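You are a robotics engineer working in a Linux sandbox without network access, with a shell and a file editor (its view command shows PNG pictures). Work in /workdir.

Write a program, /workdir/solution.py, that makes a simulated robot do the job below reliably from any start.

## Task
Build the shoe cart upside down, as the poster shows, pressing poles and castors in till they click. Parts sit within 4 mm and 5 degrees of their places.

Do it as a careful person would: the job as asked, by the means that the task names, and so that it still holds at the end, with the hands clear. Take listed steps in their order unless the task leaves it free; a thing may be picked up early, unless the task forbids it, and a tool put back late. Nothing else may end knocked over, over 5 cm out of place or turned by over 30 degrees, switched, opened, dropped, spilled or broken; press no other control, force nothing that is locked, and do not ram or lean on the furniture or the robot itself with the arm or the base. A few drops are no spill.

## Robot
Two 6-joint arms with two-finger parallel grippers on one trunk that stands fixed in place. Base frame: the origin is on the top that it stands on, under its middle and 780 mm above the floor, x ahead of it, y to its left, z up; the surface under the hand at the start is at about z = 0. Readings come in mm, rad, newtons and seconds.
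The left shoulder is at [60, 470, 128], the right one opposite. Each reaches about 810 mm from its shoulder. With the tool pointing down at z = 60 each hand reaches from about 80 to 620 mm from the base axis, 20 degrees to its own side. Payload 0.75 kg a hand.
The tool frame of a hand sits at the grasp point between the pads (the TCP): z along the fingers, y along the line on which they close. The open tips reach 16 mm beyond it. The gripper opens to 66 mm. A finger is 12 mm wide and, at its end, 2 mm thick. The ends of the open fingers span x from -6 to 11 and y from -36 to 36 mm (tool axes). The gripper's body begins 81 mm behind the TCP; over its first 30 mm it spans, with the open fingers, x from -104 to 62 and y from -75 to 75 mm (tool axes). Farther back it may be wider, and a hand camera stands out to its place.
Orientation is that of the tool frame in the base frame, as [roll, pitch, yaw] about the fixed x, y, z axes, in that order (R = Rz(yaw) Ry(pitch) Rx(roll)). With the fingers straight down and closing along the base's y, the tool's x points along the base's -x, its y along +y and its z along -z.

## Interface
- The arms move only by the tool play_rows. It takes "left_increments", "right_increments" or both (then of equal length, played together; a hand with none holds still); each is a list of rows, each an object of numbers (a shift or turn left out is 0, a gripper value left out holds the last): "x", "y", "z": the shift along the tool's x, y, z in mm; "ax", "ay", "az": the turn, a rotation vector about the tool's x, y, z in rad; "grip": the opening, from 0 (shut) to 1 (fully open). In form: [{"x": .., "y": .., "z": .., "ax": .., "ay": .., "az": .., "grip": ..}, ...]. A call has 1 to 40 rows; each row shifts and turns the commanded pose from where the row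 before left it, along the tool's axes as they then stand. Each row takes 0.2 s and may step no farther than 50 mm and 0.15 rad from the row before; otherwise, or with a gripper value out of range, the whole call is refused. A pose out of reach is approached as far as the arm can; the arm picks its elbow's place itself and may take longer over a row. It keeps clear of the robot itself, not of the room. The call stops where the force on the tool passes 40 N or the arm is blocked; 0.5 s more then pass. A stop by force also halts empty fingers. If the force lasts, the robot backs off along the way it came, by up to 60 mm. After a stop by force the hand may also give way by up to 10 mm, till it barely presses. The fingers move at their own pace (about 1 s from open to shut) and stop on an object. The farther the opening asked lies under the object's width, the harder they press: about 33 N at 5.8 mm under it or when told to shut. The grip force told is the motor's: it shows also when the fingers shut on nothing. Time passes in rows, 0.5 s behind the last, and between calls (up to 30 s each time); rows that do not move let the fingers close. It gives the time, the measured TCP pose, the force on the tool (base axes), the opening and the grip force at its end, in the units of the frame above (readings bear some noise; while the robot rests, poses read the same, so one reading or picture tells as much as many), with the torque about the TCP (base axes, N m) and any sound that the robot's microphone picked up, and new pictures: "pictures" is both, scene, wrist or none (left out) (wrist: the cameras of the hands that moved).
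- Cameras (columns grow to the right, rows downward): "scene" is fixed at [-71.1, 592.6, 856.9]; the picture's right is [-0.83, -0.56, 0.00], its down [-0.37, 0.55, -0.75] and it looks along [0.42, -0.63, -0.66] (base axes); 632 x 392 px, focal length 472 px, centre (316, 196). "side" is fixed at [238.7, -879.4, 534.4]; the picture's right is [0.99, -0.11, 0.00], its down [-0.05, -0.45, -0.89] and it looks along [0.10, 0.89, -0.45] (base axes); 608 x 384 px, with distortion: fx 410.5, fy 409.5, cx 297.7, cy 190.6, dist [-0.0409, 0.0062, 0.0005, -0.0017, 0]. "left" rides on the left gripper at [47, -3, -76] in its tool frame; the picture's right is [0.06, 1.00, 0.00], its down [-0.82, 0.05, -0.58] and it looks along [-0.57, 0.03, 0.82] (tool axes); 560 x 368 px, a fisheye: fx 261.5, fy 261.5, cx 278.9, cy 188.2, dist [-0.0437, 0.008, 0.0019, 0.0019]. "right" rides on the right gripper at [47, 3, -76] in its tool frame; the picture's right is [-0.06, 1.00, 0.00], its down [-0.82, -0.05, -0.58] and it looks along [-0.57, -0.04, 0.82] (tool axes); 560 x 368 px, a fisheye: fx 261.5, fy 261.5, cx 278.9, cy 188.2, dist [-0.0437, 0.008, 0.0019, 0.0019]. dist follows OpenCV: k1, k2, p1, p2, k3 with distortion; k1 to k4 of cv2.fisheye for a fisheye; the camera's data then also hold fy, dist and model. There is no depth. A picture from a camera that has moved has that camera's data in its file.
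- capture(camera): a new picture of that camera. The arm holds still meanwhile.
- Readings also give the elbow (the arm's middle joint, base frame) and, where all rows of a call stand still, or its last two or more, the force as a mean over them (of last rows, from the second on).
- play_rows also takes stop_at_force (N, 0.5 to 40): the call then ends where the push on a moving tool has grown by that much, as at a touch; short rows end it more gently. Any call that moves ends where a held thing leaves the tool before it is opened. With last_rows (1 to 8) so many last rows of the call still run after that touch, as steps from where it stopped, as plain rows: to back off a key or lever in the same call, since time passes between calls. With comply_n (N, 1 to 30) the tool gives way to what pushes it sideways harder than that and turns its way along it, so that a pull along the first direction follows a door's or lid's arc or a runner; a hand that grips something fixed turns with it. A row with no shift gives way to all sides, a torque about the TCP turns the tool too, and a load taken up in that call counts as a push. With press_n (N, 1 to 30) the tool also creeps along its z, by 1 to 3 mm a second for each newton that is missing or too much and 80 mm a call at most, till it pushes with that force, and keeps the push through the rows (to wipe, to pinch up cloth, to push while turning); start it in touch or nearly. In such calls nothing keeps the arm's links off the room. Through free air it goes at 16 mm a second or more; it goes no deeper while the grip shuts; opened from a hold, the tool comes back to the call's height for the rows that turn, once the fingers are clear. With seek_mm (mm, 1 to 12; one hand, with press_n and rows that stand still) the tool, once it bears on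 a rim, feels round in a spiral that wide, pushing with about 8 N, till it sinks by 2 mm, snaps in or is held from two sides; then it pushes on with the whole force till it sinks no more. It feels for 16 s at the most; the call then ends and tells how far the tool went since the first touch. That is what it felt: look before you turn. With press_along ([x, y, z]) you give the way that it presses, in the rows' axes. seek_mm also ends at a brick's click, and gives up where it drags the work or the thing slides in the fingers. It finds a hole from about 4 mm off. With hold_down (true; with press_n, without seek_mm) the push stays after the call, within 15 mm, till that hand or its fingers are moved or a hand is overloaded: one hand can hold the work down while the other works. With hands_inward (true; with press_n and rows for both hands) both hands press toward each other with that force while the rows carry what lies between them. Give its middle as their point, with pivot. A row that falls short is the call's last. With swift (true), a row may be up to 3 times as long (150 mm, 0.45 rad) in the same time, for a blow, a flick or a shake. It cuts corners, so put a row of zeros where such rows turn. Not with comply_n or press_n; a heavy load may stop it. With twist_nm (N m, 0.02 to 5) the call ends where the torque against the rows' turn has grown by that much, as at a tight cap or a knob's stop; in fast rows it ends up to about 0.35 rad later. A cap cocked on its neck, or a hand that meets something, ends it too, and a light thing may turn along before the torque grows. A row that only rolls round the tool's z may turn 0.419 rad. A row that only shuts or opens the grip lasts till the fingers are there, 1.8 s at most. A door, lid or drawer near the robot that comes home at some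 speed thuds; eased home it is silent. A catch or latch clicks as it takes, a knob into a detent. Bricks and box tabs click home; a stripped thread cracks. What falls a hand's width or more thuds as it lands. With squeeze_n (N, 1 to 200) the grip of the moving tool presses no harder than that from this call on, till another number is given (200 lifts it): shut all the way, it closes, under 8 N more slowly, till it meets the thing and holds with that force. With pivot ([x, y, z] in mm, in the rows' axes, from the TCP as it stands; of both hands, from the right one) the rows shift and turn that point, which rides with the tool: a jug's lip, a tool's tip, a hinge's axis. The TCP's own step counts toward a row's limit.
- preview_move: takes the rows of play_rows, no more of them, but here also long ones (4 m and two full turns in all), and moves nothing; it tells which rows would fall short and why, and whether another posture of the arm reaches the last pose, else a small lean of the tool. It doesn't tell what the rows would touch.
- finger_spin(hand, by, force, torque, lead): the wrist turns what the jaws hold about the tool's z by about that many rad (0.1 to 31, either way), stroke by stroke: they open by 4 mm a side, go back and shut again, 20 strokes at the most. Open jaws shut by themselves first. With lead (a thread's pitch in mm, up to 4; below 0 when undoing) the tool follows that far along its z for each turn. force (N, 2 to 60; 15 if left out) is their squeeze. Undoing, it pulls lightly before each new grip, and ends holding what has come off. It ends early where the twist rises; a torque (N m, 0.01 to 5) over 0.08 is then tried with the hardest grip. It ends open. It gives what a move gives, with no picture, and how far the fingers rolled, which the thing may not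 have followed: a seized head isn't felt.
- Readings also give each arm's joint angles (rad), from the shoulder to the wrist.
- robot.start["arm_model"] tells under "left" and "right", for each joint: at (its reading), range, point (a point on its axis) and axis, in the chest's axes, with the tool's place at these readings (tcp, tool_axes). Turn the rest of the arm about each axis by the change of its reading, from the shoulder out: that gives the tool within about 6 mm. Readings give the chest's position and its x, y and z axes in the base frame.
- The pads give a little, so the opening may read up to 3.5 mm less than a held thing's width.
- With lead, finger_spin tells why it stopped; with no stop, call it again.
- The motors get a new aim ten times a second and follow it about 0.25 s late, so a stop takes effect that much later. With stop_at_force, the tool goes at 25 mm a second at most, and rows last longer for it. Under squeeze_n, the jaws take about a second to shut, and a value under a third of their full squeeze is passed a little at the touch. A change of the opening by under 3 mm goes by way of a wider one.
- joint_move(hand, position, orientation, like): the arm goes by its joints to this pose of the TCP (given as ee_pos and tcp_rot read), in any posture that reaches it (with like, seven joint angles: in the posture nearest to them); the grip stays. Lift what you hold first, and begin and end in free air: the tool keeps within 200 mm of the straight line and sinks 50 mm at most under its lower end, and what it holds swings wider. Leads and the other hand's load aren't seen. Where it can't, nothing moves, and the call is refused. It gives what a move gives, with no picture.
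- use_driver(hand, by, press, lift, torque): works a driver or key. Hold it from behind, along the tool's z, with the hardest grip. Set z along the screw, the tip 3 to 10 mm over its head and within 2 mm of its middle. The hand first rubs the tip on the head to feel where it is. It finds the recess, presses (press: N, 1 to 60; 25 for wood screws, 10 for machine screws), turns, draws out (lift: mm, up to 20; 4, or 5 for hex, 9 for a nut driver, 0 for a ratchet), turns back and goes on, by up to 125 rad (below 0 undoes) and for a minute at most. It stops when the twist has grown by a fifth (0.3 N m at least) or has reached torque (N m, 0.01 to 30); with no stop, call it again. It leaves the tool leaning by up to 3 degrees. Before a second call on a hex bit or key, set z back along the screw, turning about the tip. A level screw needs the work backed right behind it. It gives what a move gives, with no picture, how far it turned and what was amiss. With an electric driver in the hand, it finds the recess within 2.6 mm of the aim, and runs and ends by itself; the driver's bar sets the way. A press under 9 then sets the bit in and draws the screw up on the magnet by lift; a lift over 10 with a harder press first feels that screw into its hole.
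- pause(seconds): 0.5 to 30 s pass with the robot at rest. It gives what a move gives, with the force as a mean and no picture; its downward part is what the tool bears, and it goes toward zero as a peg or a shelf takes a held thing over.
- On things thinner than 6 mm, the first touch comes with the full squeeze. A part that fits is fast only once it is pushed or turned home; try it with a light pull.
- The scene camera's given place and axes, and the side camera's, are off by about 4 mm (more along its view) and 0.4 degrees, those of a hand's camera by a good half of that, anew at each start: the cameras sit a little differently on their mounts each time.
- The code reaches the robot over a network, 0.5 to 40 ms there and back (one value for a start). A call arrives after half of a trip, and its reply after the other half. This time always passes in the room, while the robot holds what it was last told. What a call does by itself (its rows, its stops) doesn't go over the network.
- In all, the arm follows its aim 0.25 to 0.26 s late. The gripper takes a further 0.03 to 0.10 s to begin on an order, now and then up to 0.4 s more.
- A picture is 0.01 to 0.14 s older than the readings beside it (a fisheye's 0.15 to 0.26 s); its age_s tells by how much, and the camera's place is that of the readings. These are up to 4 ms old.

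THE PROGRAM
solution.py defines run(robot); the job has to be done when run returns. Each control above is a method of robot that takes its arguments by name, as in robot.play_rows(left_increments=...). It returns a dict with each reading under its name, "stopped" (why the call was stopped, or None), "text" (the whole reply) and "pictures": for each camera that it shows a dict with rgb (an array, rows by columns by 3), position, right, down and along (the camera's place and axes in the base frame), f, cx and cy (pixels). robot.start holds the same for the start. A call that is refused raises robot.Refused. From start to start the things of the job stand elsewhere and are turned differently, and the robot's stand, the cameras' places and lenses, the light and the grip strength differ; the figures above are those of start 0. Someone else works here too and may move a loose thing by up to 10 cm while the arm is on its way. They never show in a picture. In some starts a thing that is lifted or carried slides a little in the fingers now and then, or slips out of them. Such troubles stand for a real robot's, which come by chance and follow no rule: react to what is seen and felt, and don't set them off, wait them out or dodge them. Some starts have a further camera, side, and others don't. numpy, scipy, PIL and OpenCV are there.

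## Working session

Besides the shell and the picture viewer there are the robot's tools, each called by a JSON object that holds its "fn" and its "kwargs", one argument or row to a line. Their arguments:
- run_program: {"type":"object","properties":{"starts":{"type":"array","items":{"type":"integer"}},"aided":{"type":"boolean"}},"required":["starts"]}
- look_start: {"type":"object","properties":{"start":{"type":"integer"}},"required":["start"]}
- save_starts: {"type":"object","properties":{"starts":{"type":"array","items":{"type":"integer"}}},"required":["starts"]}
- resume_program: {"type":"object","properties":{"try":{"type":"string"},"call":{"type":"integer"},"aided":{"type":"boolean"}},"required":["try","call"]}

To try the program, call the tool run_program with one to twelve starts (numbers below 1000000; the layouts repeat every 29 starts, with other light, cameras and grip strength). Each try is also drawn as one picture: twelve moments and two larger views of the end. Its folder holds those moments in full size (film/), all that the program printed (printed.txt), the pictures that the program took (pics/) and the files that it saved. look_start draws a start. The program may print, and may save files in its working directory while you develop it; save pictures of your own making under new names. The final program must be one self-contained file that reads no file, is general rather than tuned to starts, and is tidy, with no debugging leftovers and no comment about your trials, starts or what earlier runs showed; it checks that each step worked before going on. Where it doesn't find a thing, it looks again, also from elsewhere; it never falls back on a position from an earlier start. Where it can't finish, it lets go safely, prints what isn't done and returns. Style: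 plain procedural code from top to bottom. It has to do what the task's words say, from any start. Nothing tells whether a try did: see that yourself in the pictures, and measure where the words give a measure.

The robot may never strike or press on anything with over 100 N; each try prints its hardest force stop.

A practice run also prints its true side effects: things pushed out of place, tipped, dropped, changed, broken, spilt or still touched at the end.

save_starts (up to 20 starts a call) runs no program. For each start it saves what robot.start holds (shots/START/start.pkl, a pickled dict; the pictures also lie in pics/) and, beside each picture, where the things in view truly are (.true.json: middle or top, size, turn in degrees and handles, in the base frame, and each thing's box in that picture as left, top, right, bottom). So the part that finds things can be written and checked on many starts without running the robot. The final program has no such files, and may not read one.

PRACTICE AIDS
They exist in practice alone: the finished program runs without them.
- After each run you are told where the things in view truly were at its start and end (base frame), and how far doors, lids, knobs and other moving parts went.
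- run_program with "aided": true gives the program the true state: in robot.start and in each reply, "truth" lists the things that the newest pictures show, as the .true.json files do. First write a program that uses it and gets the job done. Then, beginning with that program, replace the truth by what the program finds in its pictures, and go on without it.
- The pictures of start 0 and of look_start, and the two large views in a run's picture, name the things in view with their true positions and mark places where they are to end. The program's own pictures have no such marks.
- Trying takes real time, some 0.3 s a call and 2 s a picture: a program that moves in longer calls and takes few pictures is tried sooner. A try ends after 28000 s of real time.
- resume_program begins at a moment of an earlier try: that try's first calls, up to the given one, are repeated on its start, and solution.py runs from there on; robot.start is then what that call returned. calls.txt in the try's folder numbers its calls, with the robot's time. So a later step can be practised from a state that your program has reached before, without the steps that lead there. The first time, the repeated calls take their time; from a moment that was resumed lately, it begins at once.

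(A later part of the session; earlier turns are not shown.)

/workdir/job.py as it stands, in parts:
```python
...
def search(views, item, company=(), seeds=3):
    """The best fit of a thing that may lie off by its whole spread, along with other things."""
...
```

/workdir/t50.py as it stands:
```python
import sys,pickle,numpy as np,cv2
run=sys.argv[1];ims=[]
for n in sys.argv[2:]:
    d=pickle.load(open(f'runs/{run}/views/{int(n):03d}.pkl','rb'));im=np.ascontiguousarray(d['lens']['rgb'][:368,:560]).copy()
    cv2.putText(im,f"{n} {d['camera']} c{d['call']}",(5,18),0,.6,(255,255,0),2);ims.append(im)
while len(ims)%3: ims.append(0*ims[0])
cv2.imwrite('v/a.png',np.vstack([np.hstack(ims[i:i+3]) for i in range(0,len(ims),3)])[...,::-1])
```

View /workdir/v/a.png

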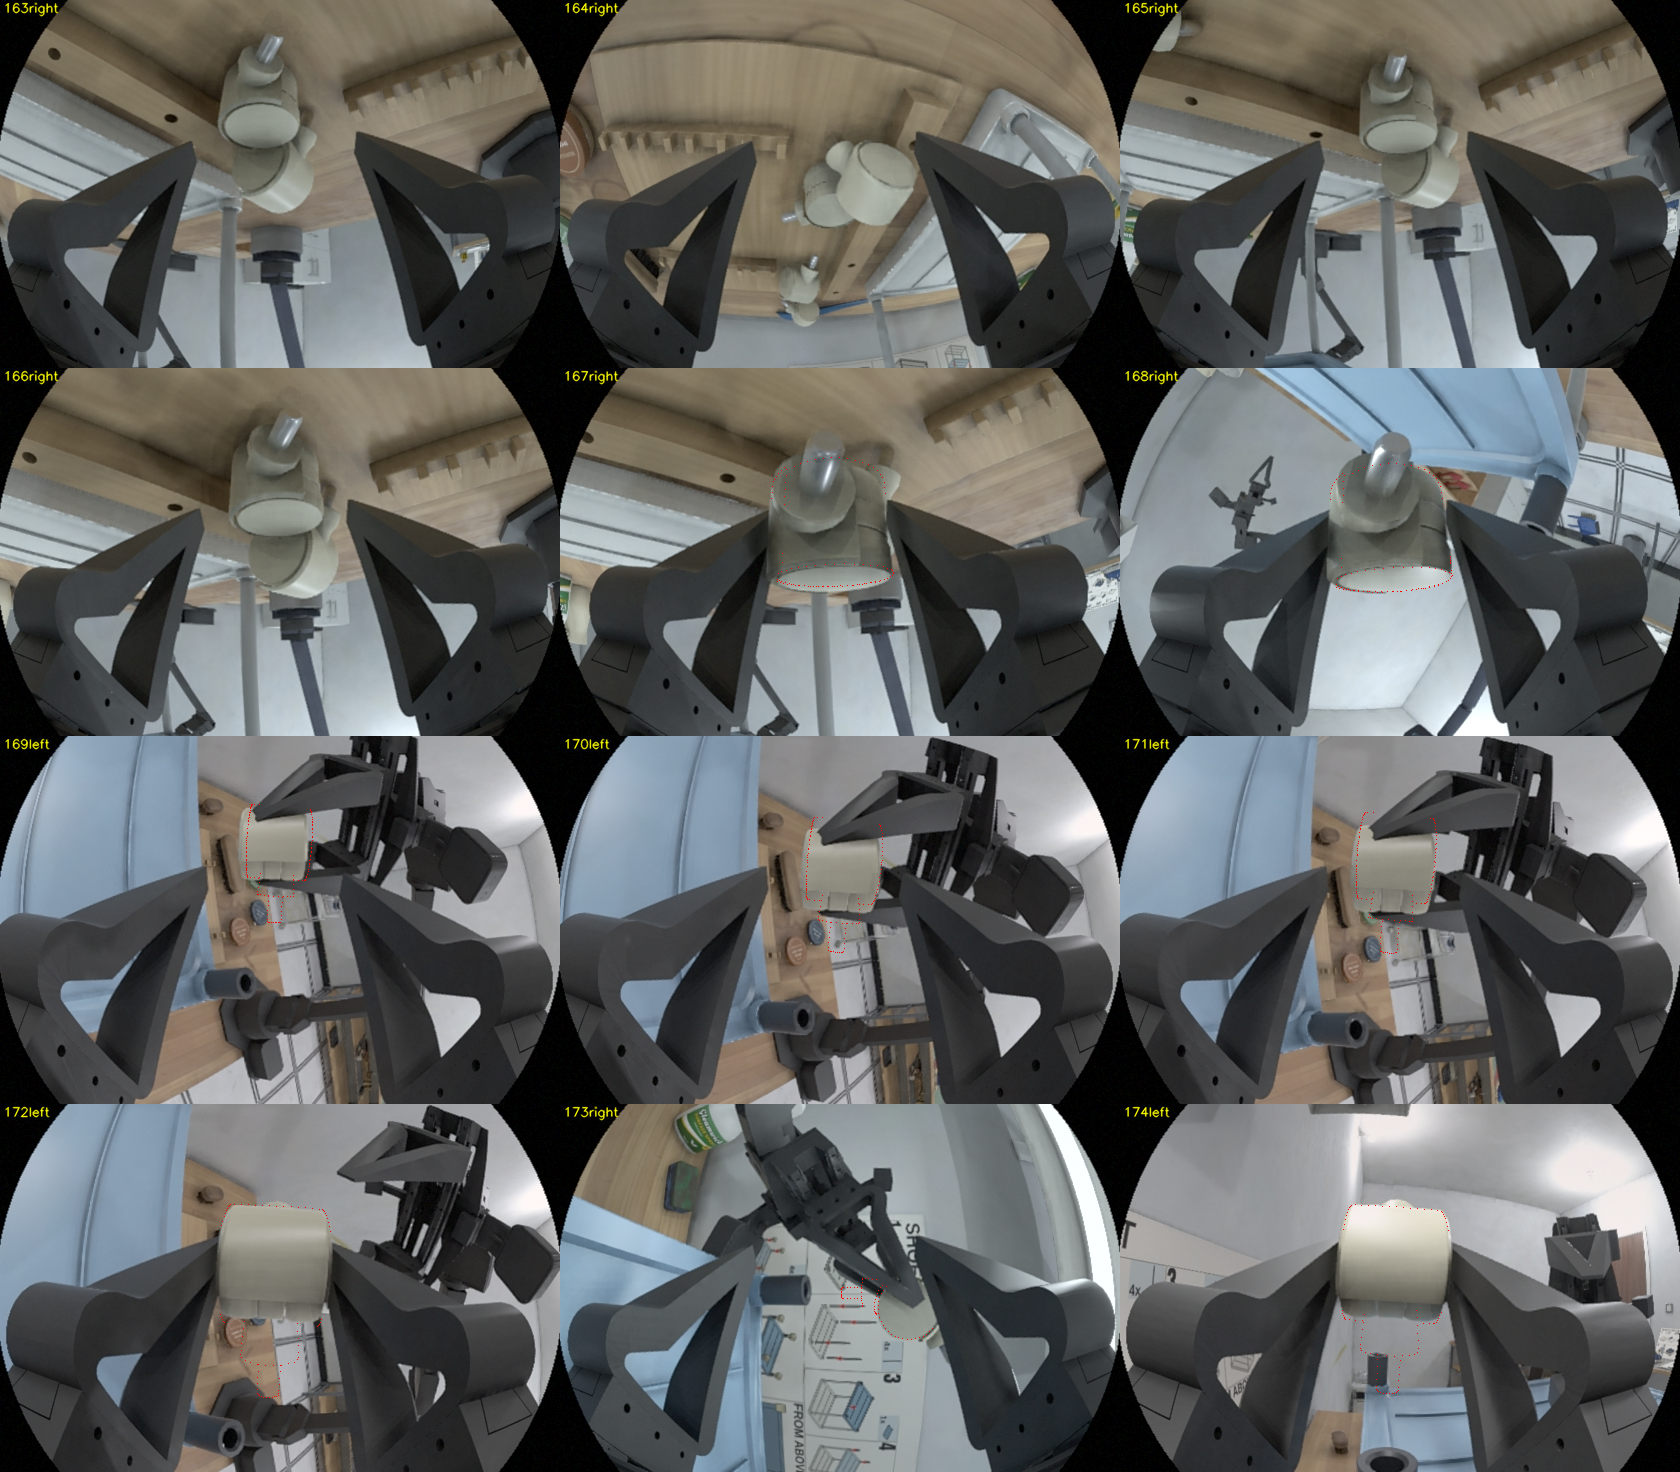

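```bash
cd /workdir && cat > t97.py <<'EOF'
import glob,re
for f in sorted(glob.glob('runs/0[23]*/out.txt')):
    L=open(f).read().split('\n');last=''
    for i,l in enumerate(L):
        if re.search(r'> (pick|hand_over|insert|move_by_rim|put_down|lower_shelf|take_shelf)',l): last=l
        if '> pick castor' in l and ' w43' in l:
            rest=[x for x in L[i+1:i+22] if re.search('look_in_hand|! pick|! hand',x)][:2]
            print('W43',f[5:16],re.sub(r'.*pick castor','',l)[:85],'=>',' ; '.join(re.sub(r'^\[.*?\] +(< look_in_hand)?','',x)[:58] for x in rest))
        if 'STOPPED' in l and 'left the tool' in l or ('slipped out' in l and '! ' in l and 'fit_next' in l) or 'thud' in l: print('   SLIP',f[5:16],l[:75],'| after',last[:110])
EOF
python t97.py > /tmp/o.txt; grep W43 /tmp/o.txt | cut -c1-230; grep SLIP /tmp/o.txt | cut -c1-220; cat src/70_find.py | sed -n '/^DRUMS/,$p'; grep -n "AXLE" src/20_shapes.py; sed -n '/"castor":/,+6p' src/20_shapes.py
```

```text
W43 027_start10 @[ 291. -173.   55.] right w43 [13. -1. 52.] z[-0.3  0.2 -1. ] =>  v127 0.65 [ 1.4  0.7 -3.7 -0.7  1.4 -0.3] gap 43.8 ;  v128 0.68 [ 1.5  0.7 -3.8 -0.8  1.2 -0.2] gap 43.8
W43 027_start12 @[ 290. -147.   51.] right w43 [15. -1. 51.] z[-0.5  0.2 -0.9] =>  v130 0.66 [ 4.9  2.  -2.5 -0.7  0.1  0.9] gap 41.2 ;  v131 0.69 [ 5.   2.2 -2.6 -0.6 -0.   1. ] gap 41.2
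W43 027_start25 @[ 466. -194.   26.] right w43 [12. -6. 46.] z[-0.  1. -0.] => ! pick the right hand did not get hold of the castor ;  v149 0.38 [ -7.7   2.8  -0.5  -1.9 -24.8  -5.4] gap 38.1
W43 027_start25 @[ 168. -139.   20.] right w43 [12. -6. 46.] z[-0.  1. -0.] =>  v149 0.38 [ -7.7   2.8  -0.5  -1.9 -24.8  -5.4] gap 38.1 ;  v150 0.41 [ -7.4   4.1   0.8   1.6 -35.   -5.7] gap 38.1
W43 027_start4/ @[557. -18.  16.] right w43 [15.  5. 48.] z[-0.6 -0.8 -0.3] => ! pick the right hand did not get hold of the castor ; ! pick the right hand did not get hold of the castor
W43 027_start4/ @[559. -42.  21.] right w43 [15. -3. 50.] z[-0.6  0.5 -0.6] => ! pick the right hand did not get hold of the castor ;  v157 0.41 [-0.6 -0.7  1.5 -0.1  0.8  0.2] gap 38.6
W43 027_start4/ @[596. -31.  11.] right w43 [14. -5. 49.] z[-0.5  0.8 -0.5] =>  v157 0.41 [-0.6 -0.7  1.5 -0.1  0.8  0.2] gap 38.6 ;  v158 0.67 [-6.7  2.4  8.9  1.9 -0.  -0.1] gap 38.6
W43 031_start25 @[ 468. -198.   26.] tilt 90 right w43 [14. -4. 48.] z[-0.5  0.8 -0.5] cost 2.5 wider =>  v38 0.6 [ 1.4  1.2 -0.5  0.4  0.4  1.1] gap 40.8 ;  v39 0.65 [ 1.3  1.3 -0.9  0.7  0.4 -0.2] gap 40.8
W43 031_start3/ @[ 200. -116.   22.] tilt 92 right w43 [14.  4. 48.] z[-0.6 -0.8 -0.3] cost 2.5 wider => ! pick the right hand did not get hold of the castor ; ! pick the right hand did not get hold of the castor
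W43 031_start3/ @[ 188. -102.   13.] tilt 89 right w43 [14.  4. 48.] z[-0.6 -0.8 -0.3] cost 2.5 wider => ! pick the right hand did not get hold of the castor ;  v88 0.56 [ 2.2  1.2 -7.1  0.8 -5.6  0.4] gap 34.4
W43 031_start7/ @[ 292. -113.   17.] tilt 88 right w43 [14. -4. 48.] z[-0.6  0.8 -0.3] cost 2.5 wider =>  v35 0.63 [-1.6  1.  -7.1 -1.4  2.1 -0.3] gap 41.5 ;  v36 0.67 [-1.3  1.4 -8.4 -0.2  1.   1.1] gap 41.5
W43 032_start34 @[441. -84.  48.] tilt 16 right w43 [12.  0. 51.] z[ 0. -0. -1.] cost 0.6 wider 0.0 =>  v141 0.56 [2.8 1.3 1.1 1.5 0.1 0.5] gap 43.6 ;  v142 0.62 [2.6 1.1 1.3 2.1 1.5 0.3] gap 43.6
W43 032_start34 @[ 257. -104.   54.] tilt 1 right w43 [13. -1. 51.] z[-0.3  0.3 -0.9] cost 0.6 wider  =>  v178 0.57 [ 1.3  0.6 -2.5 -0.2 -2.1  0.3] gap 42.7 ;  v179 0.56 [ 1.5  1.3 -2.8  1.4 -2.4  0.9] gap 42.7
W43 032_start34 @[ 340. -101.   54.] tilt 2 right w43 [13. -1. 51.] z[-0.3  0.3 -0.9] cost 0.6 wider  =>  v190 0.56 [-0.9  0.8  2.5 -1.3  2.3  0.3] gap 43.0 ;  v191 0.59 [1.2 1.1 3.5 0.3 9.6 1.3] gap 42.9
W43 032_start36 @[ 291. -114.   17.] tilt 90 right w43 [14. -4. 48.] z[-0.5  0.8 -0.5] cost 2.5 wider => ! pick the castor is not where it was
W43 032_start36 @[ 175. -204.   21.] tilt 91 right w43 [15.  3. 49.] z[-0.6 -0.5 -0.6] cost 0.6 wider =>  v178 0.52 [-2.8 -1.2  6.   1.8  0.2 -0.1] gap 39.9 ;  v179 0.56 [-3.1 -1.6  6.1  1.7 -0.4  0.1] gap 39.9
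W43 032_start39 @[ 293. -172.   57.] tilt 1 right w43 [13.  0. 51.] z[-0.3 -0.  -1. ] cost 0.6 wider  =>  v118 0.58 [-0.2  1.  -1.4 -0.3  0.3 -0. ] gap 42.7 ;  v119 0.53 [-0.1  2.2 -1.5  2.3 -0.5  1.3] gap 42.6
W43 032_start41 @[ 289. -147.   53.] tilt 2 right w43 [13.  0. 51.] z[-0.3 -0.  -1. ] cost 0.6 wider  =>  v158 0.57 [-1.4  1.6  1.2  0.   0.   0.7] gap 42.5 ;  v159 0.57 [-1.4  1.7  1.3 -0.3 -0.1  0.8] gap 42.4
W43 032_start46 @[ 293. -122.   54.] tilt 3 right w43 [13.  0. 51.] z[-0.3 -0.  -1. ] cost 0.6 wider  =>  v119 0.63 [1.1 0.8 0.4 1.2 0.2 0.9] gap 42.8 ;  v120 0.61 [ 1.2  1.4 -0.9  2.8 -0.1  0.6] gap 42.8
W43 032_start46 @[ 130. -152.   19.] tilt 89 right w43 [15.  3. 49.] z[-0.6 -0.5 -0.6] cost 0.6 wider =>  v216 0.58 [-0.3 -0.9 -2.   0.9 -1.  -0.7] gap 40.8 ;  v217 0.61 [-0.3 -0.9 -2.   0.9 -1.2 -0.7] gap 40.8
W43 033_start37 @[ 262. -167.   55.] tilt 10 right w43 [12.  0. 51.] z[ 0. -0. -1.] cost 0.6 wider 0. =>  v144 0.57 [-1.2  0.6 -0.9 -0.7 -1.2  0.8] gap 43.4 ;  v145 0.62 [-1.4  0.7 -0.7 -1.1 -0.5  1.2] gap 43.4
W43 033_start51 @[ 288. -129.   55.] tilt 3 right w43 [13.  0. 51.] z[-0.3 -0.  -1. ] cost 0.6 wider  =>  v129 0.58 [ 2.4  1.1  0.6  1.2  0.3 -0. ] gap 42.6 ;  v130 0.59 [2.3 0.9 0.8 1.9 0.  0.3] gap 42.6
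W43 033_start54 @[ 470. -200.   25.] tilt 90 right w43 [14. -4. 48.] z[-0.5  0.8 -0.5] cost 2.5 wider =>  v35 0.64 [1.2 1.2 4.9 1.  0.7 0.9] gap 40.7
W43 034_start31 @[ 339. -170.   53.] tilt 2 right w43 [13.  0. 51.] z[-0.3 -0.  -1. ] cost 0.6 wider  =>  v117 0.6 [-1.7  1.3  1.9  1.2  0.1  0.5] gap 42.8 ;  v118 0.54 [-1.8  2.2 -0.1  2.  -0.1  0.9] gap 41.3
W43 034_start35 @[ 344. -173.   54.] tilt 1 right w43 [13.  0. 51.] z[-0.3 -0.  -1. ] cost 0.6 wider  =>  v126 0.64 [-0.5  0.6  2.2  0.3  0.4  0.1] gap 42.4 ;  v127 0.62 [-0.7  0.7  2.7  0.5  0.5  0.1] gap 42.4
W43 035_start38 @[ 341. -175.   54.] tilt 1 right w43 [13.  0. 51.] z[-0.3 -0.  -1. ] cost 0.6 wider  => ! pick the right arm stopped: stopped in row 8 (right hand
W43 035_start38 @[ 308. -214.   26.] tilt 89 right w43 [14. -4. 48.] z[-0.5  0.8 -0.5] cost 2.5 wider =>  v167 0.55 [ 1.9  0.8  0.1 -1.   1.9  0.8] gap 42.1 ;  v168 0.49 [ 2.1  1.  -0.4  2.   1.6  5. ] gap 42.1
W43 035_start40 @[ 345. -170.   54.] tilt 3 right w43 [13.  0. 51.] z[-0.3 -0.  -1. ] cost 0.6 wider  => ! pick the right arm stopped: stopped in row 8 (right hand ; ! pick the castor is not where it was
W43 035_start43 @[ 263. -178.   53.] tilt 12 right w43 [12.  0. 51.] z[ 0. -0. -1.] cost 0.6 wider 0. =>  v161 0.6 [-1.6  0.5 -0.3 -1.7 -0.   1. ] gap 43.7 ;  v162 0.6 [-1.7  0.5 -0.2 -1.5  0.2  0.3] gap 43.7
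W43 035_start44 @[ 254. -168.   54.] tilt 2 right w43 [13.  0. 51.] z[-0.3 -0.  -1. ] cost 0.6 wider  =>  v132 0.55 [ 0.8  0.8 -0.3  1.   0.6  0. ] gap 43.1 ;  v133 0.62 [ 0.7  0.8 -0.4  1.4  0.4 -0.2] gap 43.1
W43 035_start44 @[ 372. -124.   34.] tilt 69 right w43 [12.  2. 46.] z[ 0. -1.  0.] cost 6.0 wider 18 =>  v144 0.27 [  2.6  -1.1  -4.5   2.7 -12.2   1.5] gap 40.9 ;  v145 0.28 [  3.1  -0.8  -5.1   2.5 -12.1   1. ] gap 40.9
   SLIP 027_start25 [412 1489s]   STOPPED stopped in row 10 (left hand): the held thing left th | after [398 1433s]   > take_shelf 29
   SLIP 027_start4/ [923 3262s]    STOPPED stopped in row 1 (right hand): the held thing left t | after [892 3168s]  > pick castor@[559. -42.  21.] right w43 [15. -3. 50.] z[-0.6  0.5 -0.6]
   SLIP 032_start32 [635 1901s]   HEARD ['heard: thud'] | after [564 1695s]  > insert castor left 0 w35 [-4.  0. 49.] z[ 1.  -0.  -0.1]
   SLIP 032_start34 [392 1221s]   HEARD ['heard: thud'] | after [391 1211s]  > put_down sleeve
   SLIP 032_start34 [393 1222s]   STOPPED stopped in row 3 (right hand): the held thing left th | after [391 1211s]  > put_down sleeve
   SLIP 032_start34 [428 1310s] ! fit_next the sleeve slipped out of the left hand | after [407 1262s]  > pick sleeve@[168. -88.  12.] tilt 90 left w22 [-10.   0.  17.] z[1. 0. 0.] cost 0.0 wider 0.0
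   SLIP 033_start42 [300 985s]   HEARD ['heard: thud'] | after [298 969s]  > insert pole right 0 w15 [-10.  -1. 144.] z[ 0.9 -0.  -0.3]
   SLIP 034_start31 [634 1906s]   HEARD ['heard: thud'] | after [611 1804s]  > insert castor right 1 w35 [-1. -0. 46.] z[ 1.   0.  -0.2]
   SLIP 034_start31 [643 1922s] ! fit_next the castor slipped out of the right hand | after [611 1804s]  > insert castor right 1 w35 [-1. -0. 46.] z[ 1.   0.  -0.2]
   SLIP 034_start42 [324 1004s]   STOPPED stopped in row 6 (left hand): the held thing left the | after [309 949s]   > take_shelf 29
   SLIP 034_start42 [869 2615s]   HEARD ['heard: thud'] | after [845 2530s]  > insert castor right 3 w35 [ 3. -1. 48.] z[-0.3  0.  -0.9]
   SLIP 034_start42 [883 2635s] ! fit_next the castor slipped out of the right hand | after [845 2530s]  > insert castor right 3 w35 [ 3. -1. 48.] z[-0.3  0.  -0.9]
   SLIP 035_start38 [319 1040s]   STOPPED stopped in row 4 (left hand): the held thing left the | after [306 977s]   > take_shelf 29
   SLIP 035_start38 [594 1986s]   STOPPED stopped in row 8 (right hand): the held thing left th | after [578 1940s]  > pick castor@[ 341. -175.   54.] tilt 1 right w43 [13.  0. 51.] z[-0.3 -0.  -1. ] cost 0.6 wider
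   SLIP 035_start38 [773 2603s] ! fit_next the castor slipped out of the right hand | after [751 2527s]  > hand_over castor left 6.98
   SLIP 035_start38 [804 2750s]   HEARD ['heard: thud'] | after [751 2527s]  > hand_over castor left 6.98
   SLIP 035_start40 [631 2145s]   STOPPED stopped in row 8 (right hand): the held thing left th | after [618 2102s]  > pick castor@[ 345. -170.   54.] tilt 3 right w43 [13.  0. 51.] z[-0.3 -0.  -1. ] cost 0.6 wider
   SLIP 035_start40 [841 2847s]   HEARD ['heard: thud, thud'] | after [838 2833s]  > insert castor left 2 w35 [ 2. -0. 45.] z[ 0.6  0.  -0.8]
   SLIP 035_start40 [841 2847s]   STOPPED stopped in row 11 (left hand): the held thing left th | after [838 2833s]  > insert castor left 2 w35 [ 2. -0. 45.] z[ 0.6  0.  -0.8]
92:    wheels, stem = moved(AXLE, rod(20, (-17.1, 17.1))), rod(3.9, (0, 15))
93:    arcs = [apply(AXLE, ring(22.4, z, angles=np.linspace(82, 276, 19) * DEG)) for z in (-16.8, 16.8)]
96:    return shape([moved(AXLE, rod(21.5, (-17.5, 17.5))), rod(10.2, (15, 36)), stem],
127:AXLE = shift(11.7, 0, 46.2) @ rx(90 * DEG)  # the frame of a castor's wheels, z along the axle
142:         "castor": (shape([rod(21.4, (-17, 17))], step=3.5, colour=CREAM), AXLE)}
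          "pole": pole_shape(), "sleeve": sleeve_shape(), "castor": castor_shape(),
          "rack": rack_shape()}
GROOVED = shelf_shape(6.4, BLUE, ((-99.7, .6), (-40, 1), (40, 1)))  # the blue shelf from near by
# The cylinder by which a small part is first recognised, and where it is in the part.
DRUMS = {"sleeve": (shape([rod(11, (-17, 17))], step=2.5, colour=BLACK), shift(z=17)),
         "castor": (shape([rod(21.4, (-17, 17))], step=3.5, colour=CREAM), AXLE)}
```

```bash
cd /workdir && sed -n '85,100p' src/20_shapes.py; sed -n '/^def thing/,$p' src/60_vision.py; sed -n '/^def spots/,$p' src/70_find.py
```

```text
def sleeve_shape():
    bores = [loop(ring(6, 0), (0, 0, -1)), loop(ring(6, 34), (0, 0, 1))]
    return shape([rod(11, (0, 34))], lines=bores, step=2.5, colour=BLACK)


def castor_shape():
    wheels, stem = moved(AXLE, rod(20, (-17.1, 17.1))), rod(3.9, (0, 15))
    arcs = [apply(AXLE, ring(22.4, z, angles=np.linspace(82, 276, 19) * DEG)) for z in (-16.8, 16.8)]
    hood, neck = hull(*arcs, creased=False), hull(ring(10.2, 15), ring(7.8, 38.4))
    lip = [(arcs[0][0], arcs[1][0], (.14, 0, .99))]
    return shape([moved(AXLE, rod(21.5, (-17.5, 17.5))), rod(10.2, (15, 36)), stem],
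                 [block_hull(wheels), hood, neck, block_hull(stem)], [lip], 2.5, CREAM)


def rack_shape():
def thing(parts, pivot, spread, pose=None):
    """Parts that move as one in a fit, about the pivot and by about the spread along its axes."""
    move = np.eye(4) if pose is None else pose @ inv(place_of(parts[0]))
    return Record(parts=parts, pose=pivot, spread=np.array(spread, float),
                  bodies=[(SHAPES[p.kind], inv(pivot) @ move @ place_of(p)) for p in parts])


def placed(item, pose):
    return [(form, pose @ T) for form, T in item.bodies]


def bystanders(things):
    """The bodies that are not being fitted, but may hide those that are."""
    fitted = {id(part) for item in things for part in item.parts}
    return [body(part) for part in S.parts if id(part) not in fitted]


def fit(views, things, spans=(6, 4, 3, 2, 2)):
    """Adjust the cameras and the things together till the things' edges lie on the pictures'.

    Gives the cameras' and the things' new poses, each first part's pose, how much of each thing's
    outline was found (and, by view, found and expected) and the covariance of the adjustments.
    """
    items, n, others = views + things, len(views), bystanders(things)
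    spread = np.array([item.spread for item in items])
    x, prior = np.zeros(spread.size), np.eye(spread.size)
    poses, tally = np.array([item.pose for item in items]), np.zeros((n, len(things), 2))
    for span in spans:
        rows, bodies = [], [placed(item, T) for item, T in zip(things, poses[n:])]
        for i, j in np.ndindex(n, len(things)):
            view, rest_of = views[i], sum(bodies[:j] + bodies[j + 1:], others)
            points, pixels, normals, weight = edges(view, poses[i], bodies[j], rest_of)
            offset, clear = nearest_edge(view, pixels, normals, span)
            tally[i, j] = weight @ (clear * np.exp(-offset ** 2 / 2)), weight.sum()
            local = apply(inv(poses[i]), points)
            nudged = project(view.lens, local[:, None] + .01 * np.eye(3)) - pixels[:, None]
            pull = (nudged * normals[:, None]).sum(2) * 100 @ poses[i, :3, :3].T
            slopes = np.zeros((len(points),) + spread.shape)
            for k, sign in ((i, -1), (n + j, 1)):
                moment = np.cross(points - poses[k, :3, 3], pull)
                slopes[:, k] = sign * np.c_[pull @ poses[k, :3, :3], moment @ poses[k, :3, :3]]
            rows.append(((slopes * spread).reshape(len(points), x.size), offset, weight * clear))
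        slopes, offset, weight = (np.concatenate(column) for column in zip(*rows))
        change = 0 * x
        for scale in np.maximum(span / np.array([1, 2, 3.5, 3.5]), .6):
            trust = weight / ((1 + ((offset - slopes @ change) / scale) ** 2) * (1 + span / 4)) ** 2
            information = slopes.T @ (slopes * trust[:, None]) + prior
            change = np.linalg.solve(information, slopes.T @ (trust * offset) - x)
        x, poses = x + change, poses @ twist(change.reshape(-1, 6) * spread)
    found, expected = tally.sum(0).T
    return Record(cameras=poses[:n], poses=poses[n:], tally=tally, effort=x @ x,
                  places=[T @ item.bodies[0][1] for item, T in zip(things, poses[n:])],
                  scores=found / (expected + 3),
                  covariance=inv(information) * np.outer(spread, spread))


def agreement(views, item, moves, softness=.1, count=100):
    """How well the thing's outline suits edges and colours after each of the given small moves."""
    total, weights = np.zeros(len(moves)), 3
    bodies, others = placed(item, item.pose), bystanders([item])
    for view, colour in product(views, {form.colour: None for form, _ in bodies}):
        own = [b for b in bodies if b[0].colour == colour]
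        points, _, normals, weight = edges(view, view.pose, own, bodies + others)
        some = slice(None, None, len(points) // count + 1)
        x, y = normals[some].T
        pixels = project(view.lens, apply(inv(view.pose) @ moves, points[some]))
        field = sample(edge_field(view, colour, softness), pixels)
        expected = np.c_[x * x - y * y, 2 * x * y, x, y] * weight[some, None] * some.step
        total += field.reshape(len(moves), -1) @ expected.ravel()
        weights += weight.sum()
    return total / weights


def about(pivot, offsets):
    """Moves by the given shifts and turns in the pivot's frame."""
    return pivot @ twist(offsets) @ inv(pivot)


def aligned(view, item, span):
    """The view with its hand turned at the wrist, by up to span, so that it best suits the thing."""
    turns = grid([0], [0], [0], *[steps(-span, span, .011)] * 2, steps(-span, span, .02))
    wrist = backed(view.pose @ inv(S.mount[view.camera]), HAND_LENGTH)
    moves = about(frame(view.pose[:3, :3], wrist[:3, 3]), turns[norm(turns, axis=1) <= span])
    best = moves[agreement([view], item, moves, 2.5).argmax()]
    return Record(**{**vars(view), "pose": inv(best) @ view.pose})


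def search(views, item, company=(), seeds=3):
    """The best fit of a thing that may lie off by its whole spread, along with other things."""
    offsets = np.zeros((1, 6))
    for scale, softness in ((1, 2.5), (.35, 1.2), (.12, .1)):
        parents = offsets[np.arange(1000) % len(offsets)]
        tries = np.vstack([offsets, parents + S.random.normal(size=(1000, 6)) * item.spread * scale])
        merit = agreement(views, item, about(item.pose, tries), softness)
        merit -= .002 * ((tries / item.spread) ** 2).sum(1)
        offsets = []
        while len(offsets) < 12 and merit.max() > -np.inf:
            offsets.append(tries[merit.argmax()])
            merit[norm((tries - offsets[-1]) / item.spread, axis=1) < scale + .2] = -np.inf
        offsets = np.array(offsets)
    starts = [item] + [Record(**{**vars(item), "pose": item.pose @ twist(x)}) for x in offsets[:seeds]]
    return max((fit(views, [start, *company]) for start in starts), key=lambda f: f.scores.sum())


# ---------------------------------------------------------------- choosing where to look from

def look_at(hand, point, distance, elevations=(50, 90), unlike=(), show=None, novelty=None, avoid=()):
    """Bring a hand's camera to where it sees the point, from another side than the given eyes
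    and clear of the bodies to avoid. Gives the view, or None."""
    n, draw = 5000, S.random.uniform
    show = point + grid(*[(-20, 20)] * 3) if show is None else show
    lengths = distance * draw(.85, 1.5, n)
    T = (at(point) @ rz(draw(-np.pi, np.pi, n)) @ ry(np.pi / 2 + draw(*elevations, n) * DEG)
         @ shift(z=-lengths) @ rz(draw(-np.pi, np.pi, n)) @ rx(draw(-12, 12, n) * DEG)
         @ ry(draw(12, 50, n) * DEG) @ at(-S.mount[hand][:3, 3]))
    q, possible = posture(hand, T)
    q, cameras, lengths = q[possible], T[possible] @ S.mount[hand], lengths[possible]
    eyes = cameras[:, :3, 3]
    cost = 2.5 * lengths / distance + .5 * strain(q) + sweep(q, S.q[hand]) / 900
    cost += 6 * (1 - share_in_view(hand, opening(hand), apply(inv(cameras), show)))
    cost += novelty(q) if novelty else 0
    for eye in unlike:
        cost += 3 * (unit(eyes - point) @ unit(eye - point)) ** 2
    best, blocks = [], obstacles(hand) + blocks_of(avoid)
    for some in np.array_split(cost.argsort(), 5):
        if len(best) < 25 and len(some):
            room = arm_clearance(hand, q[some], opening(hand), blocks, S.held[hand], True)
            best = [*best, *some[room > S.margin]][:25]
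    screens = FIXTURES + arm_bodies(OTHER[hand])
    screens += [body(p) for p in S.parts if norm(middle_of(p) - point) > 30]
    probes = point + 11 * np.vstack([np.eye(3)[:2], -np.eye(3)[:2], [0, 0, 0]])
    best.sort(key=lambda k: cost[k] + 3 * hidden(screens, eyes[k], probes).mean())
    for k in best[:3]:
        try:
            travel(hand, q[k])
            return take(hand)[0]
        except Trouble as trouble:
            print("looking from elsewhere:", trouble)
    return None


def spots(kind, views, count, known=(), floor=0):
    """Places, with a heading, where the floor has a patch like that kind, off the known blocks.
    The floor is the table, or else the fitted blue shelf at the height given."""
    heights, length, width, margin = FOOTPRINT[kind]
    heights = floor + np.array(heights)
    cells, count_out = grid(TABLE_X, TABLE_Y, [24]), int((np.hypot(length, width) + margin) / CELL)
    side = CELL * steps(-count_out, count_out, 1)
    plans = [colour_plan(SHAPES[kind].colour, views, height) for height in heights]
    if kind == "white shelf":  # the blue one may lie on a part of it
        plans = [plans[0] + .5 * colour_plan(BLUE, views, heights[0])]
    response, best = np.zeros(len(cells)), np.zeros((len(cells), 2))
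    for yaw in steps(-90, 88, 2) * DEG if length > width else [0]:
        x, y, _ = np.abs(apply(rz(-yaw), grid(side, side, [0]))).T.reshape(3, len(side), -1)
        out = np.maximum(x - length, y - width) if length > width else np.hypot(x, y) - width
        inside, around = out <= 0, (out > margin / 3) & (out < margin)
        kernel = inside / inside.sum() - around / around.sum()
        for height, plan in zip(heights, plans):
            here = cv2.filter2D(plan, -1, kernel, borderType=cv2.BORDER_CONSTANT).ravel()
            best[here > response], response = (height, yaw), np.maximum(here, response)
    cells[:, 2], result = best[:, 0], []
    response[clearance(np.c_[cells, 0 * response][:, None], known) < 5] = 0
    if floor and kind in DRUMS:
        response[(np.abs(apply(inv(S.white.pose), cells)[:, :2]) > (170, 105)).any(1)] = 0
    while len(result) < count and response.max() > .12:
        result.append(at(cells[response.argmax()]) @ rz(best[response.argmax(), 1]))
        x, y, _ = np.abs(apply(inv(result[-1]), cells)).T
        response[(x < length + margin) & (y < width + margin)] = 0
    return result


def held_still(view):
    return Record(**{**vars(view), "spread": view.spread / 50})


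def find_shelf(shelf, views):
    """Find a shelf on the table. It is level, unless it would then run into the other one."""
    other, fits = blocks_of([body(S.blue if shelf is S.white else S.white)]), []
    for spot in spots(shelf.kind, views, 2):
        pose = raised(spot, -spot[2, 3])
        found = search(views, thing([shelf], pose, (8, 8, .5, .002, .002, .03), pose))
        if shelf is S.blue and clearance(balls_at(SHAPES[shelf.kind], found.places[0]), other) < -6:
            pose = raised(found.places[0], 14)
            found = search(views, thing([shelf], pose, (8, 8, 3, .08, .04, .03), pose))
        fits.append(found)
    best = max(fits, key=lambda f: f.tally[..., 0].sum(), default=None)
    if not best or best.scores[0] < .35:
        return False
    shelf.pose = best.places[0]
    return True


def find_cart(base, views):
    """Find the white shelf with all that is fitted to it, by its uppermost shelf."""
    kind, floor = ("blue shelf", SEAT["blue shelf"]) if S.blue.on == "cart" else (base.kind, 0)
    parts = [base] + [p for p in S.parts if p.on == "cart"]
    poses = [base.pose] + [raised(spot, -spot[2, 3]) for spot in spots(kind, views, 2, floor=floor)]
    best = max((search(views, thing(parts, T, (8, 8, 2, .002, .002, .03), T)) for T in poses),
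               key=lambda f: f.tally[..., 0].sum())
    if best.scores[0] > .4:
        base.pose = best.places[0]
    return best.scores[0] > .4


def with_pose(view, pose):
    return Record(**{**vars(view), "pose": pose})


def lone(part, form, pose, spread=(6, .2)):
    """A shape at a pose that stands for the part in a fit."""
    return Record(parts=[part], pose=pose, spread=np.repeat(spread, 3), bodies=[(form, np.eye(4))])


def find_drum(part, spot, views):
    """The best fits of a small part's main cylinder near the spot, whichever way it points."""
    drum, guesses = DRUMS[part.kind][0], []
    shifts = grid(steps(-16, 16, 2), steps(-16, 16, 2), (-12, 0, 12))
    tilts = (0, 1), (90, 10), (18, 6), (36, 12), (54, 16), (72, 18)
    for tilt, count in tilts[:2] if (part.kind, part.on) == ("sleeve", "table") else tilts:
        for yaw in np.arange(count) * (180 if tilt == 90 else 360) / count:
            item = lone(part, drum, at(spot) @ rz(yaw * DEG) @ ry(tilt * DEG))
            merit, offsets = 0, []
            for view in views:
                moves = shifts @ view.pose[:3, :3].T
                suits = agreement([view], item, at(moves), 1.8, 60) - (norm(moves, axis=1) / 90) ** 2
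                merit, offsets = merit + suits.max(), offsets + [moves[suits.argmax()]]
            guesses.append((merit, item.pose, np.array(offsets)))
    fits = []
    for _, pose, offsets in sorted(guesses, key=lambda g: -g[0])[:4]:
        rays = [unit(spot + offset - view.pose[:3, 3]) for offset, view in zip(offsets, views)]
        across = np.array([np.eye(3) - .85 * np.outer(ray, ray) for ray in rays])
        common = np.linalg.solve(across.sum(0), np.einsum("nij,nj->i", across, offsets))
        shifted = [with_pose(view, at(a @ (common - offset)) @ view.pose)
                   for view, a, offset in zip(views, across, offsets)]
        fits.append(judged(shifted, lone(part, drum, at(common) @ pose), (5, 4, 3)))
    return sorted(fits, key=lambda f: -f.merit)


def coverage(views, form, pose):
    """How much of its colour a shape covers, less what it covers of others, per view in cm^2."""
    total = 0
    for view in views:
        local = inv(view.pose) @ pose
        if ("cover", form.colour) not in view.fields:
            like = likeness(view, form.colour)
            view.fields["cover", form.colour] = np.clip(5 * like - 1, -1, 1) * open_area(view)
        inside = silhouette(view.lens, form.solids[:3], local, 0)
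        pixel = norm(apply(local, [form.solids[0].middle])) / view.lens["f"]
        total += view.fields["cover", form.colour][inside].sum() * pixel ** 2
    return total / 100 / len(views)


def judged(views, item, spans=(5, 4, 3, 2, 2)):
    """A fit of one thing, with the adjusted views and a merit that counts edges and colour."""
    found = fit(views, [item], spans)
    found.views = [with_pose(view, T) for view, T in zip(views, found.cameras)]
    suits = agreement(found.views, with_pose(item, found.poses[0]), np.eye(4)[None])[0]
    found.merit = (found.scores[0] + suits) / 2
    return found


def loose(part, pose, slack=6, turn=.15):
    """A part that may lie off the pose every way."""
    spread = {"pole": (slack, slack, 2 * slack, turn / 3, turn / 3, 1e-4),
              "sleeve": (slack, slack, slack, turn, turn, 1e-4)}.get(part.kind, np.repeat([slack, turn], 3))
    return thing([part], pose @ shift(z=MIDDLE[part.kind]), spread, pose)


def recognise(part, spot, views):
    """The best fit of a small part however it lies near the spot, and its lead over other poses."""
    form, inside, fits = SHAPES[part.kind], DRUMS[part.kind][1], []
    for drum in find_drum(part, spot, views)[:2]:
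        turns = grid((0, 180), steps(0, 345, 15)) * DEG if part.kind == "castor" else np.zeros((1, 2))
        poses = drum.poses[0] @ rx(turns[:, 0]) @ rz(turns[:, 1]) @ inv(inside)
        suits = np.array([coverage(drum.views, form, T) - 9 * (T[2, 3] < -10) for T in poses])
        fits += [judged(drum.views, loose(part, T)) for T in poses[(-suits).argsort()[:8]]]
    outline = np.array([f.tally[..., 1].sum() + 1 for f in fits])
    ranks = np.array([(f.merit - .4) * length / outline.mean() + coverage(f.views, form, f.places[0]) / 20
                      for f, length in zip(fits, outline)])
    best = fits[ranks.argmax()]
    unlike = [norm(untwist(inv(best.places[0]) @ f.places[0])[3:]) > 25 * DEG for f in fits]
    best.lead = ranks.max() - ranks[unlike].max(initial=0) if part.kind == "castor" else 1
    return best


def find_pole(pole, spot, views):
    """The best fit of a pole that is seen at the spot, at any height. Its tip is at the dark end."""
    tip, spread = grid([0], [0], steps(265, 305, 5)), (3, 3, 10, .015, .015, 1e-4)
    ray = spot[:3, 3] - min((view.pose[:3, 3] for view in views), key=lambda eye: norm(eye - spot[:3, 3]))
    fits = []
    for height, way in product(FOOTPRINT["pole"][0], (1, -1)):
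        pose = at(ray * (height - spot[2, 3]) / ray[2]) @ spot @ ry(way * 90 * DEG) @ shift(z=-130)
        found = search(views, thing([pole], pose @ shift(z=154), spread, pose), seeds=1)
        fits.append(judged(views, thing([pole], found.poses[0], spread, found.places[0]), (2, 2)))
        points = apply(found.places[0], tip)
        dark = np.array([(colour_at(v, BLACK, points).sum(), len(tints_at(v, points))) for v in views]).sum(0)
        fits[-1].merit += .4 * (dark[0] + .5) / (dark[1] + 2) - .4
    return max(fits, key=lambda f: f.merit)
```

```bash
cd /workdir && cat off.py t91.py; sed -n '/^def route/,$p' src/40_paths.py; python t50.py 035_start40 199 200 201 202 203 204 206 207 208 212 213 214
```

```text
"""offline helpers"""
import os;os.environ['OMP_NUM_THREADS']='1'
import build,job,pickle,json,glob,time,tab
from job import *
np.set_printoptions(suppress=True,linewidth=200,precision=2)
def fake(s):
    st=pickle.load(open(f'/workdir/shots/{s}/start.pkl','rb'))
    S.reply=st;S.q={h:read_joints(h) for h in OTHER};S.errors={h:0*ERROR_SPREAD for h in OTHER};S.parts=[];S.held={h:None for h in OTHER};S.rack=None
    S.random=np.random.default_rng(0);S.margin=16;S.white_tint={};S.lenses=st["pictures"];S.clutter_height=45
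    S.mount={h:inv(frame(Rotation.from_euler('xyz',st[h+'_tcp_rot']).as_matrix(),st[h+'_ee_pos']))@camera_pose(st['pictures'][h]) for h in OTHER}
    return st
def picture(v,scale=1,gamma=.7):
    im=((v.lens['rgb']/255.)**gamma*255).astype(np.uint8);return cv2.resize(im,None,fx=scale,fy=scale,interpolation=cv2.INTER_CUBIC)
COLS=[(255,0,0),(0,255,0),(255,0,255),(0,255,255),(255,255,0)]
def draw(v,groups,cam=None,scale=2,others=()):
    im=picture(v,scale)
    for k,b in enumerate(groups):
        for p in edges(v,v.pose if cam is None else cam,b,sum(groups[:k]+groups[k+1:],list(others)))[1]:
            x,y=((p+.5)*scale-.5).round().astype(int);im[y:y+1+(scale>2),x:x+1+(scale>2)]=COLS[k%5]
    return im
def crop(im,v,p,scale,half,cam=None,size=None):
    x,y=((project(v.lens,apply(inv(v.pose if cam is None else cam),[p])[0])+.5)*scale).astype(int);half=int(half*scale)
    x=int(np.clip(x,0,im.shape[1]));y=int(np.clip(y,0,im.shape[0]))
    im=np.pad(im,((half,half),(half,half),(0,0)))[y:y+2*half,x:x+2*half];return cv2.resize(im,(size,size),interpolation=cv2.INTER_AREA) if size else im
def save(ims,out='/workdir/v/a.png',cols=2):
    h=max(i.shape[0] for i in ims);w=max(i.shape[1] for i in ims);M=np.zeros((h*-(-len(ims)//cols),w*cols,3),np.uint8)
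    for k,i in enumerate(ims): M[k//cols*h:k//cols*h+i.shape[0],k%cols*w:k%cols*w+i.shape[1]]=i if i.ndim==3 else i[...,None]
    cv2.imwrite(out,M[...,::-1])
def label(im,t):
    im=np.ascontiguousarray(im);cv2.putText(im,str(t),(3,12),0,.42,(255,255,0),1,cv2.LINE_AA);return im
def load(run,n,parts=True):
    d=pickle.load(open(glob.glob(f'/workdir/runs/{run}/views/%03d.pkl'%n)[0],'rb'))
    S.q=d['q'];S.errors=d['errors'];S.mount=d['mount'];S.white_tint=d.get('white',{'left':np.array([5.18,-.01,.03]),'right':np.array([5.13,-.03,.03])});S.clutter_height=45;S.reply={h+'_finger_gap':d['gaps'][h] for h in OTHER}
    S.held={h:None for h in OTHER};S.random=getattr(S,'random',None) or np.random.default_rng(0);S.margin=18
    if parts:
        S.parts=[]
        for k,on,T in d['parts']: new_part(k,T).was=on
        if S.parts: S.white,S.blue=S.parts[:2]
    S.lenses={**pickle.load(open('/workdir/shots/0/start.pkl','rb'))['pictures'],d['camera']:d['lens']} if not hasattr(S,'lenses') else {**S.lenses,d['camera']:d['lens']}
    v=make_view(d['camera'],d['lens']);v.truth=d['truth'];v.n=n;return v
def room(wall=740,y=5): S.furniture,S.clutter=([moved(shift(wall,y),b) for b in bl] for bl in (FURNITURE,SIDE_CLUTTER))
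room()
def state(path):
    d,c,v=pickle.load(open('/workdir/runs/'+path,'rb'));vars(S).update(d)
from off import *
import sys
ims=[]
for n in sys.argv[2:]:
    v=load(sys.argv[1],int(n));ps=[p for p in S.parts if p.was in OTHER]
    ims.append(label(draw(v,[[body(p)] for p in ps],scale=1),n+v.camera))
save(ims,cols=3)
def route(hand, goal, margin):
    """Postures that lead to the goal with the margin kept, or None. Two random trees are grown."""
    blocks, start = obstacles(hand), S.q[hand].copy()

    def room(q):
        return arm_clearance(hand, q, opening(hand), blocks, S.held[hand], True)

    ends = np.array([start, goal])
    room_at_ends = room(ends) - 1.5

    def free_part(a, b):
        """The postures from a toward b that are free, and whether they get there."""
        q = np.linspace(a, b, int(sweep(a, b) / margin) + 2)[1:]
        needed = (room_at_ends + .12 * sweep(q[:, None], ends)).min(1).clip(None, margin)
        count = np.r_[room(q) >= needed, False].argmin()
        return q[:count], count == len(q)

    def grow(tree, target, length):
        k = sweep(np.array([branch[-1] for branch in tree]), target).argmin()
        root = tree[k][-1]
        share = min(1, length / max(sweep(root, target), 1e-6))
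        q, arrived = free_part(root, root + (target - root) * share)
        if len(q):
            tree.append(tree[k] + [q[-1]])
        return len(q) > 0, arrived

    trees, path = ([[start]], [[goal]]), None
    for k in range(900):
        near, far = trees[k % 2], trees[1 - k % 2]
        centre = ends[S.random.integers(2)] if k % 3 else REST
        sample = np.clip(centre + S.random.normal(size=6) * [.4, .4, .4, .8, .6, .8], LOW, HIGH)
        if (k == 0 or grow(near, sample, 220)[0]) and grow(far, near[-1][-1], np.inf)[1]:
            path = trees[0][-1] + trees[1][-1][-2::-1]
            break
    for _ in range(30 if path else 0):
        if len(path) < 3:
            break
        i, j = sorted(S.random.choice(len(path) - 1, 2, replace=False))
        a, b = (path[k] + (path[k + 1] - path[k]) * S.random.random() for k in (i, j))
        if free_part(path[i], path[j + 1])[1]:
            path = path[:i + 1] + path[j + 1:]
        elif free_part(a, b)[1]:
            path = path[:i + 1] + [a, b] + path[j + 1:]
    return path and path[1:]
```

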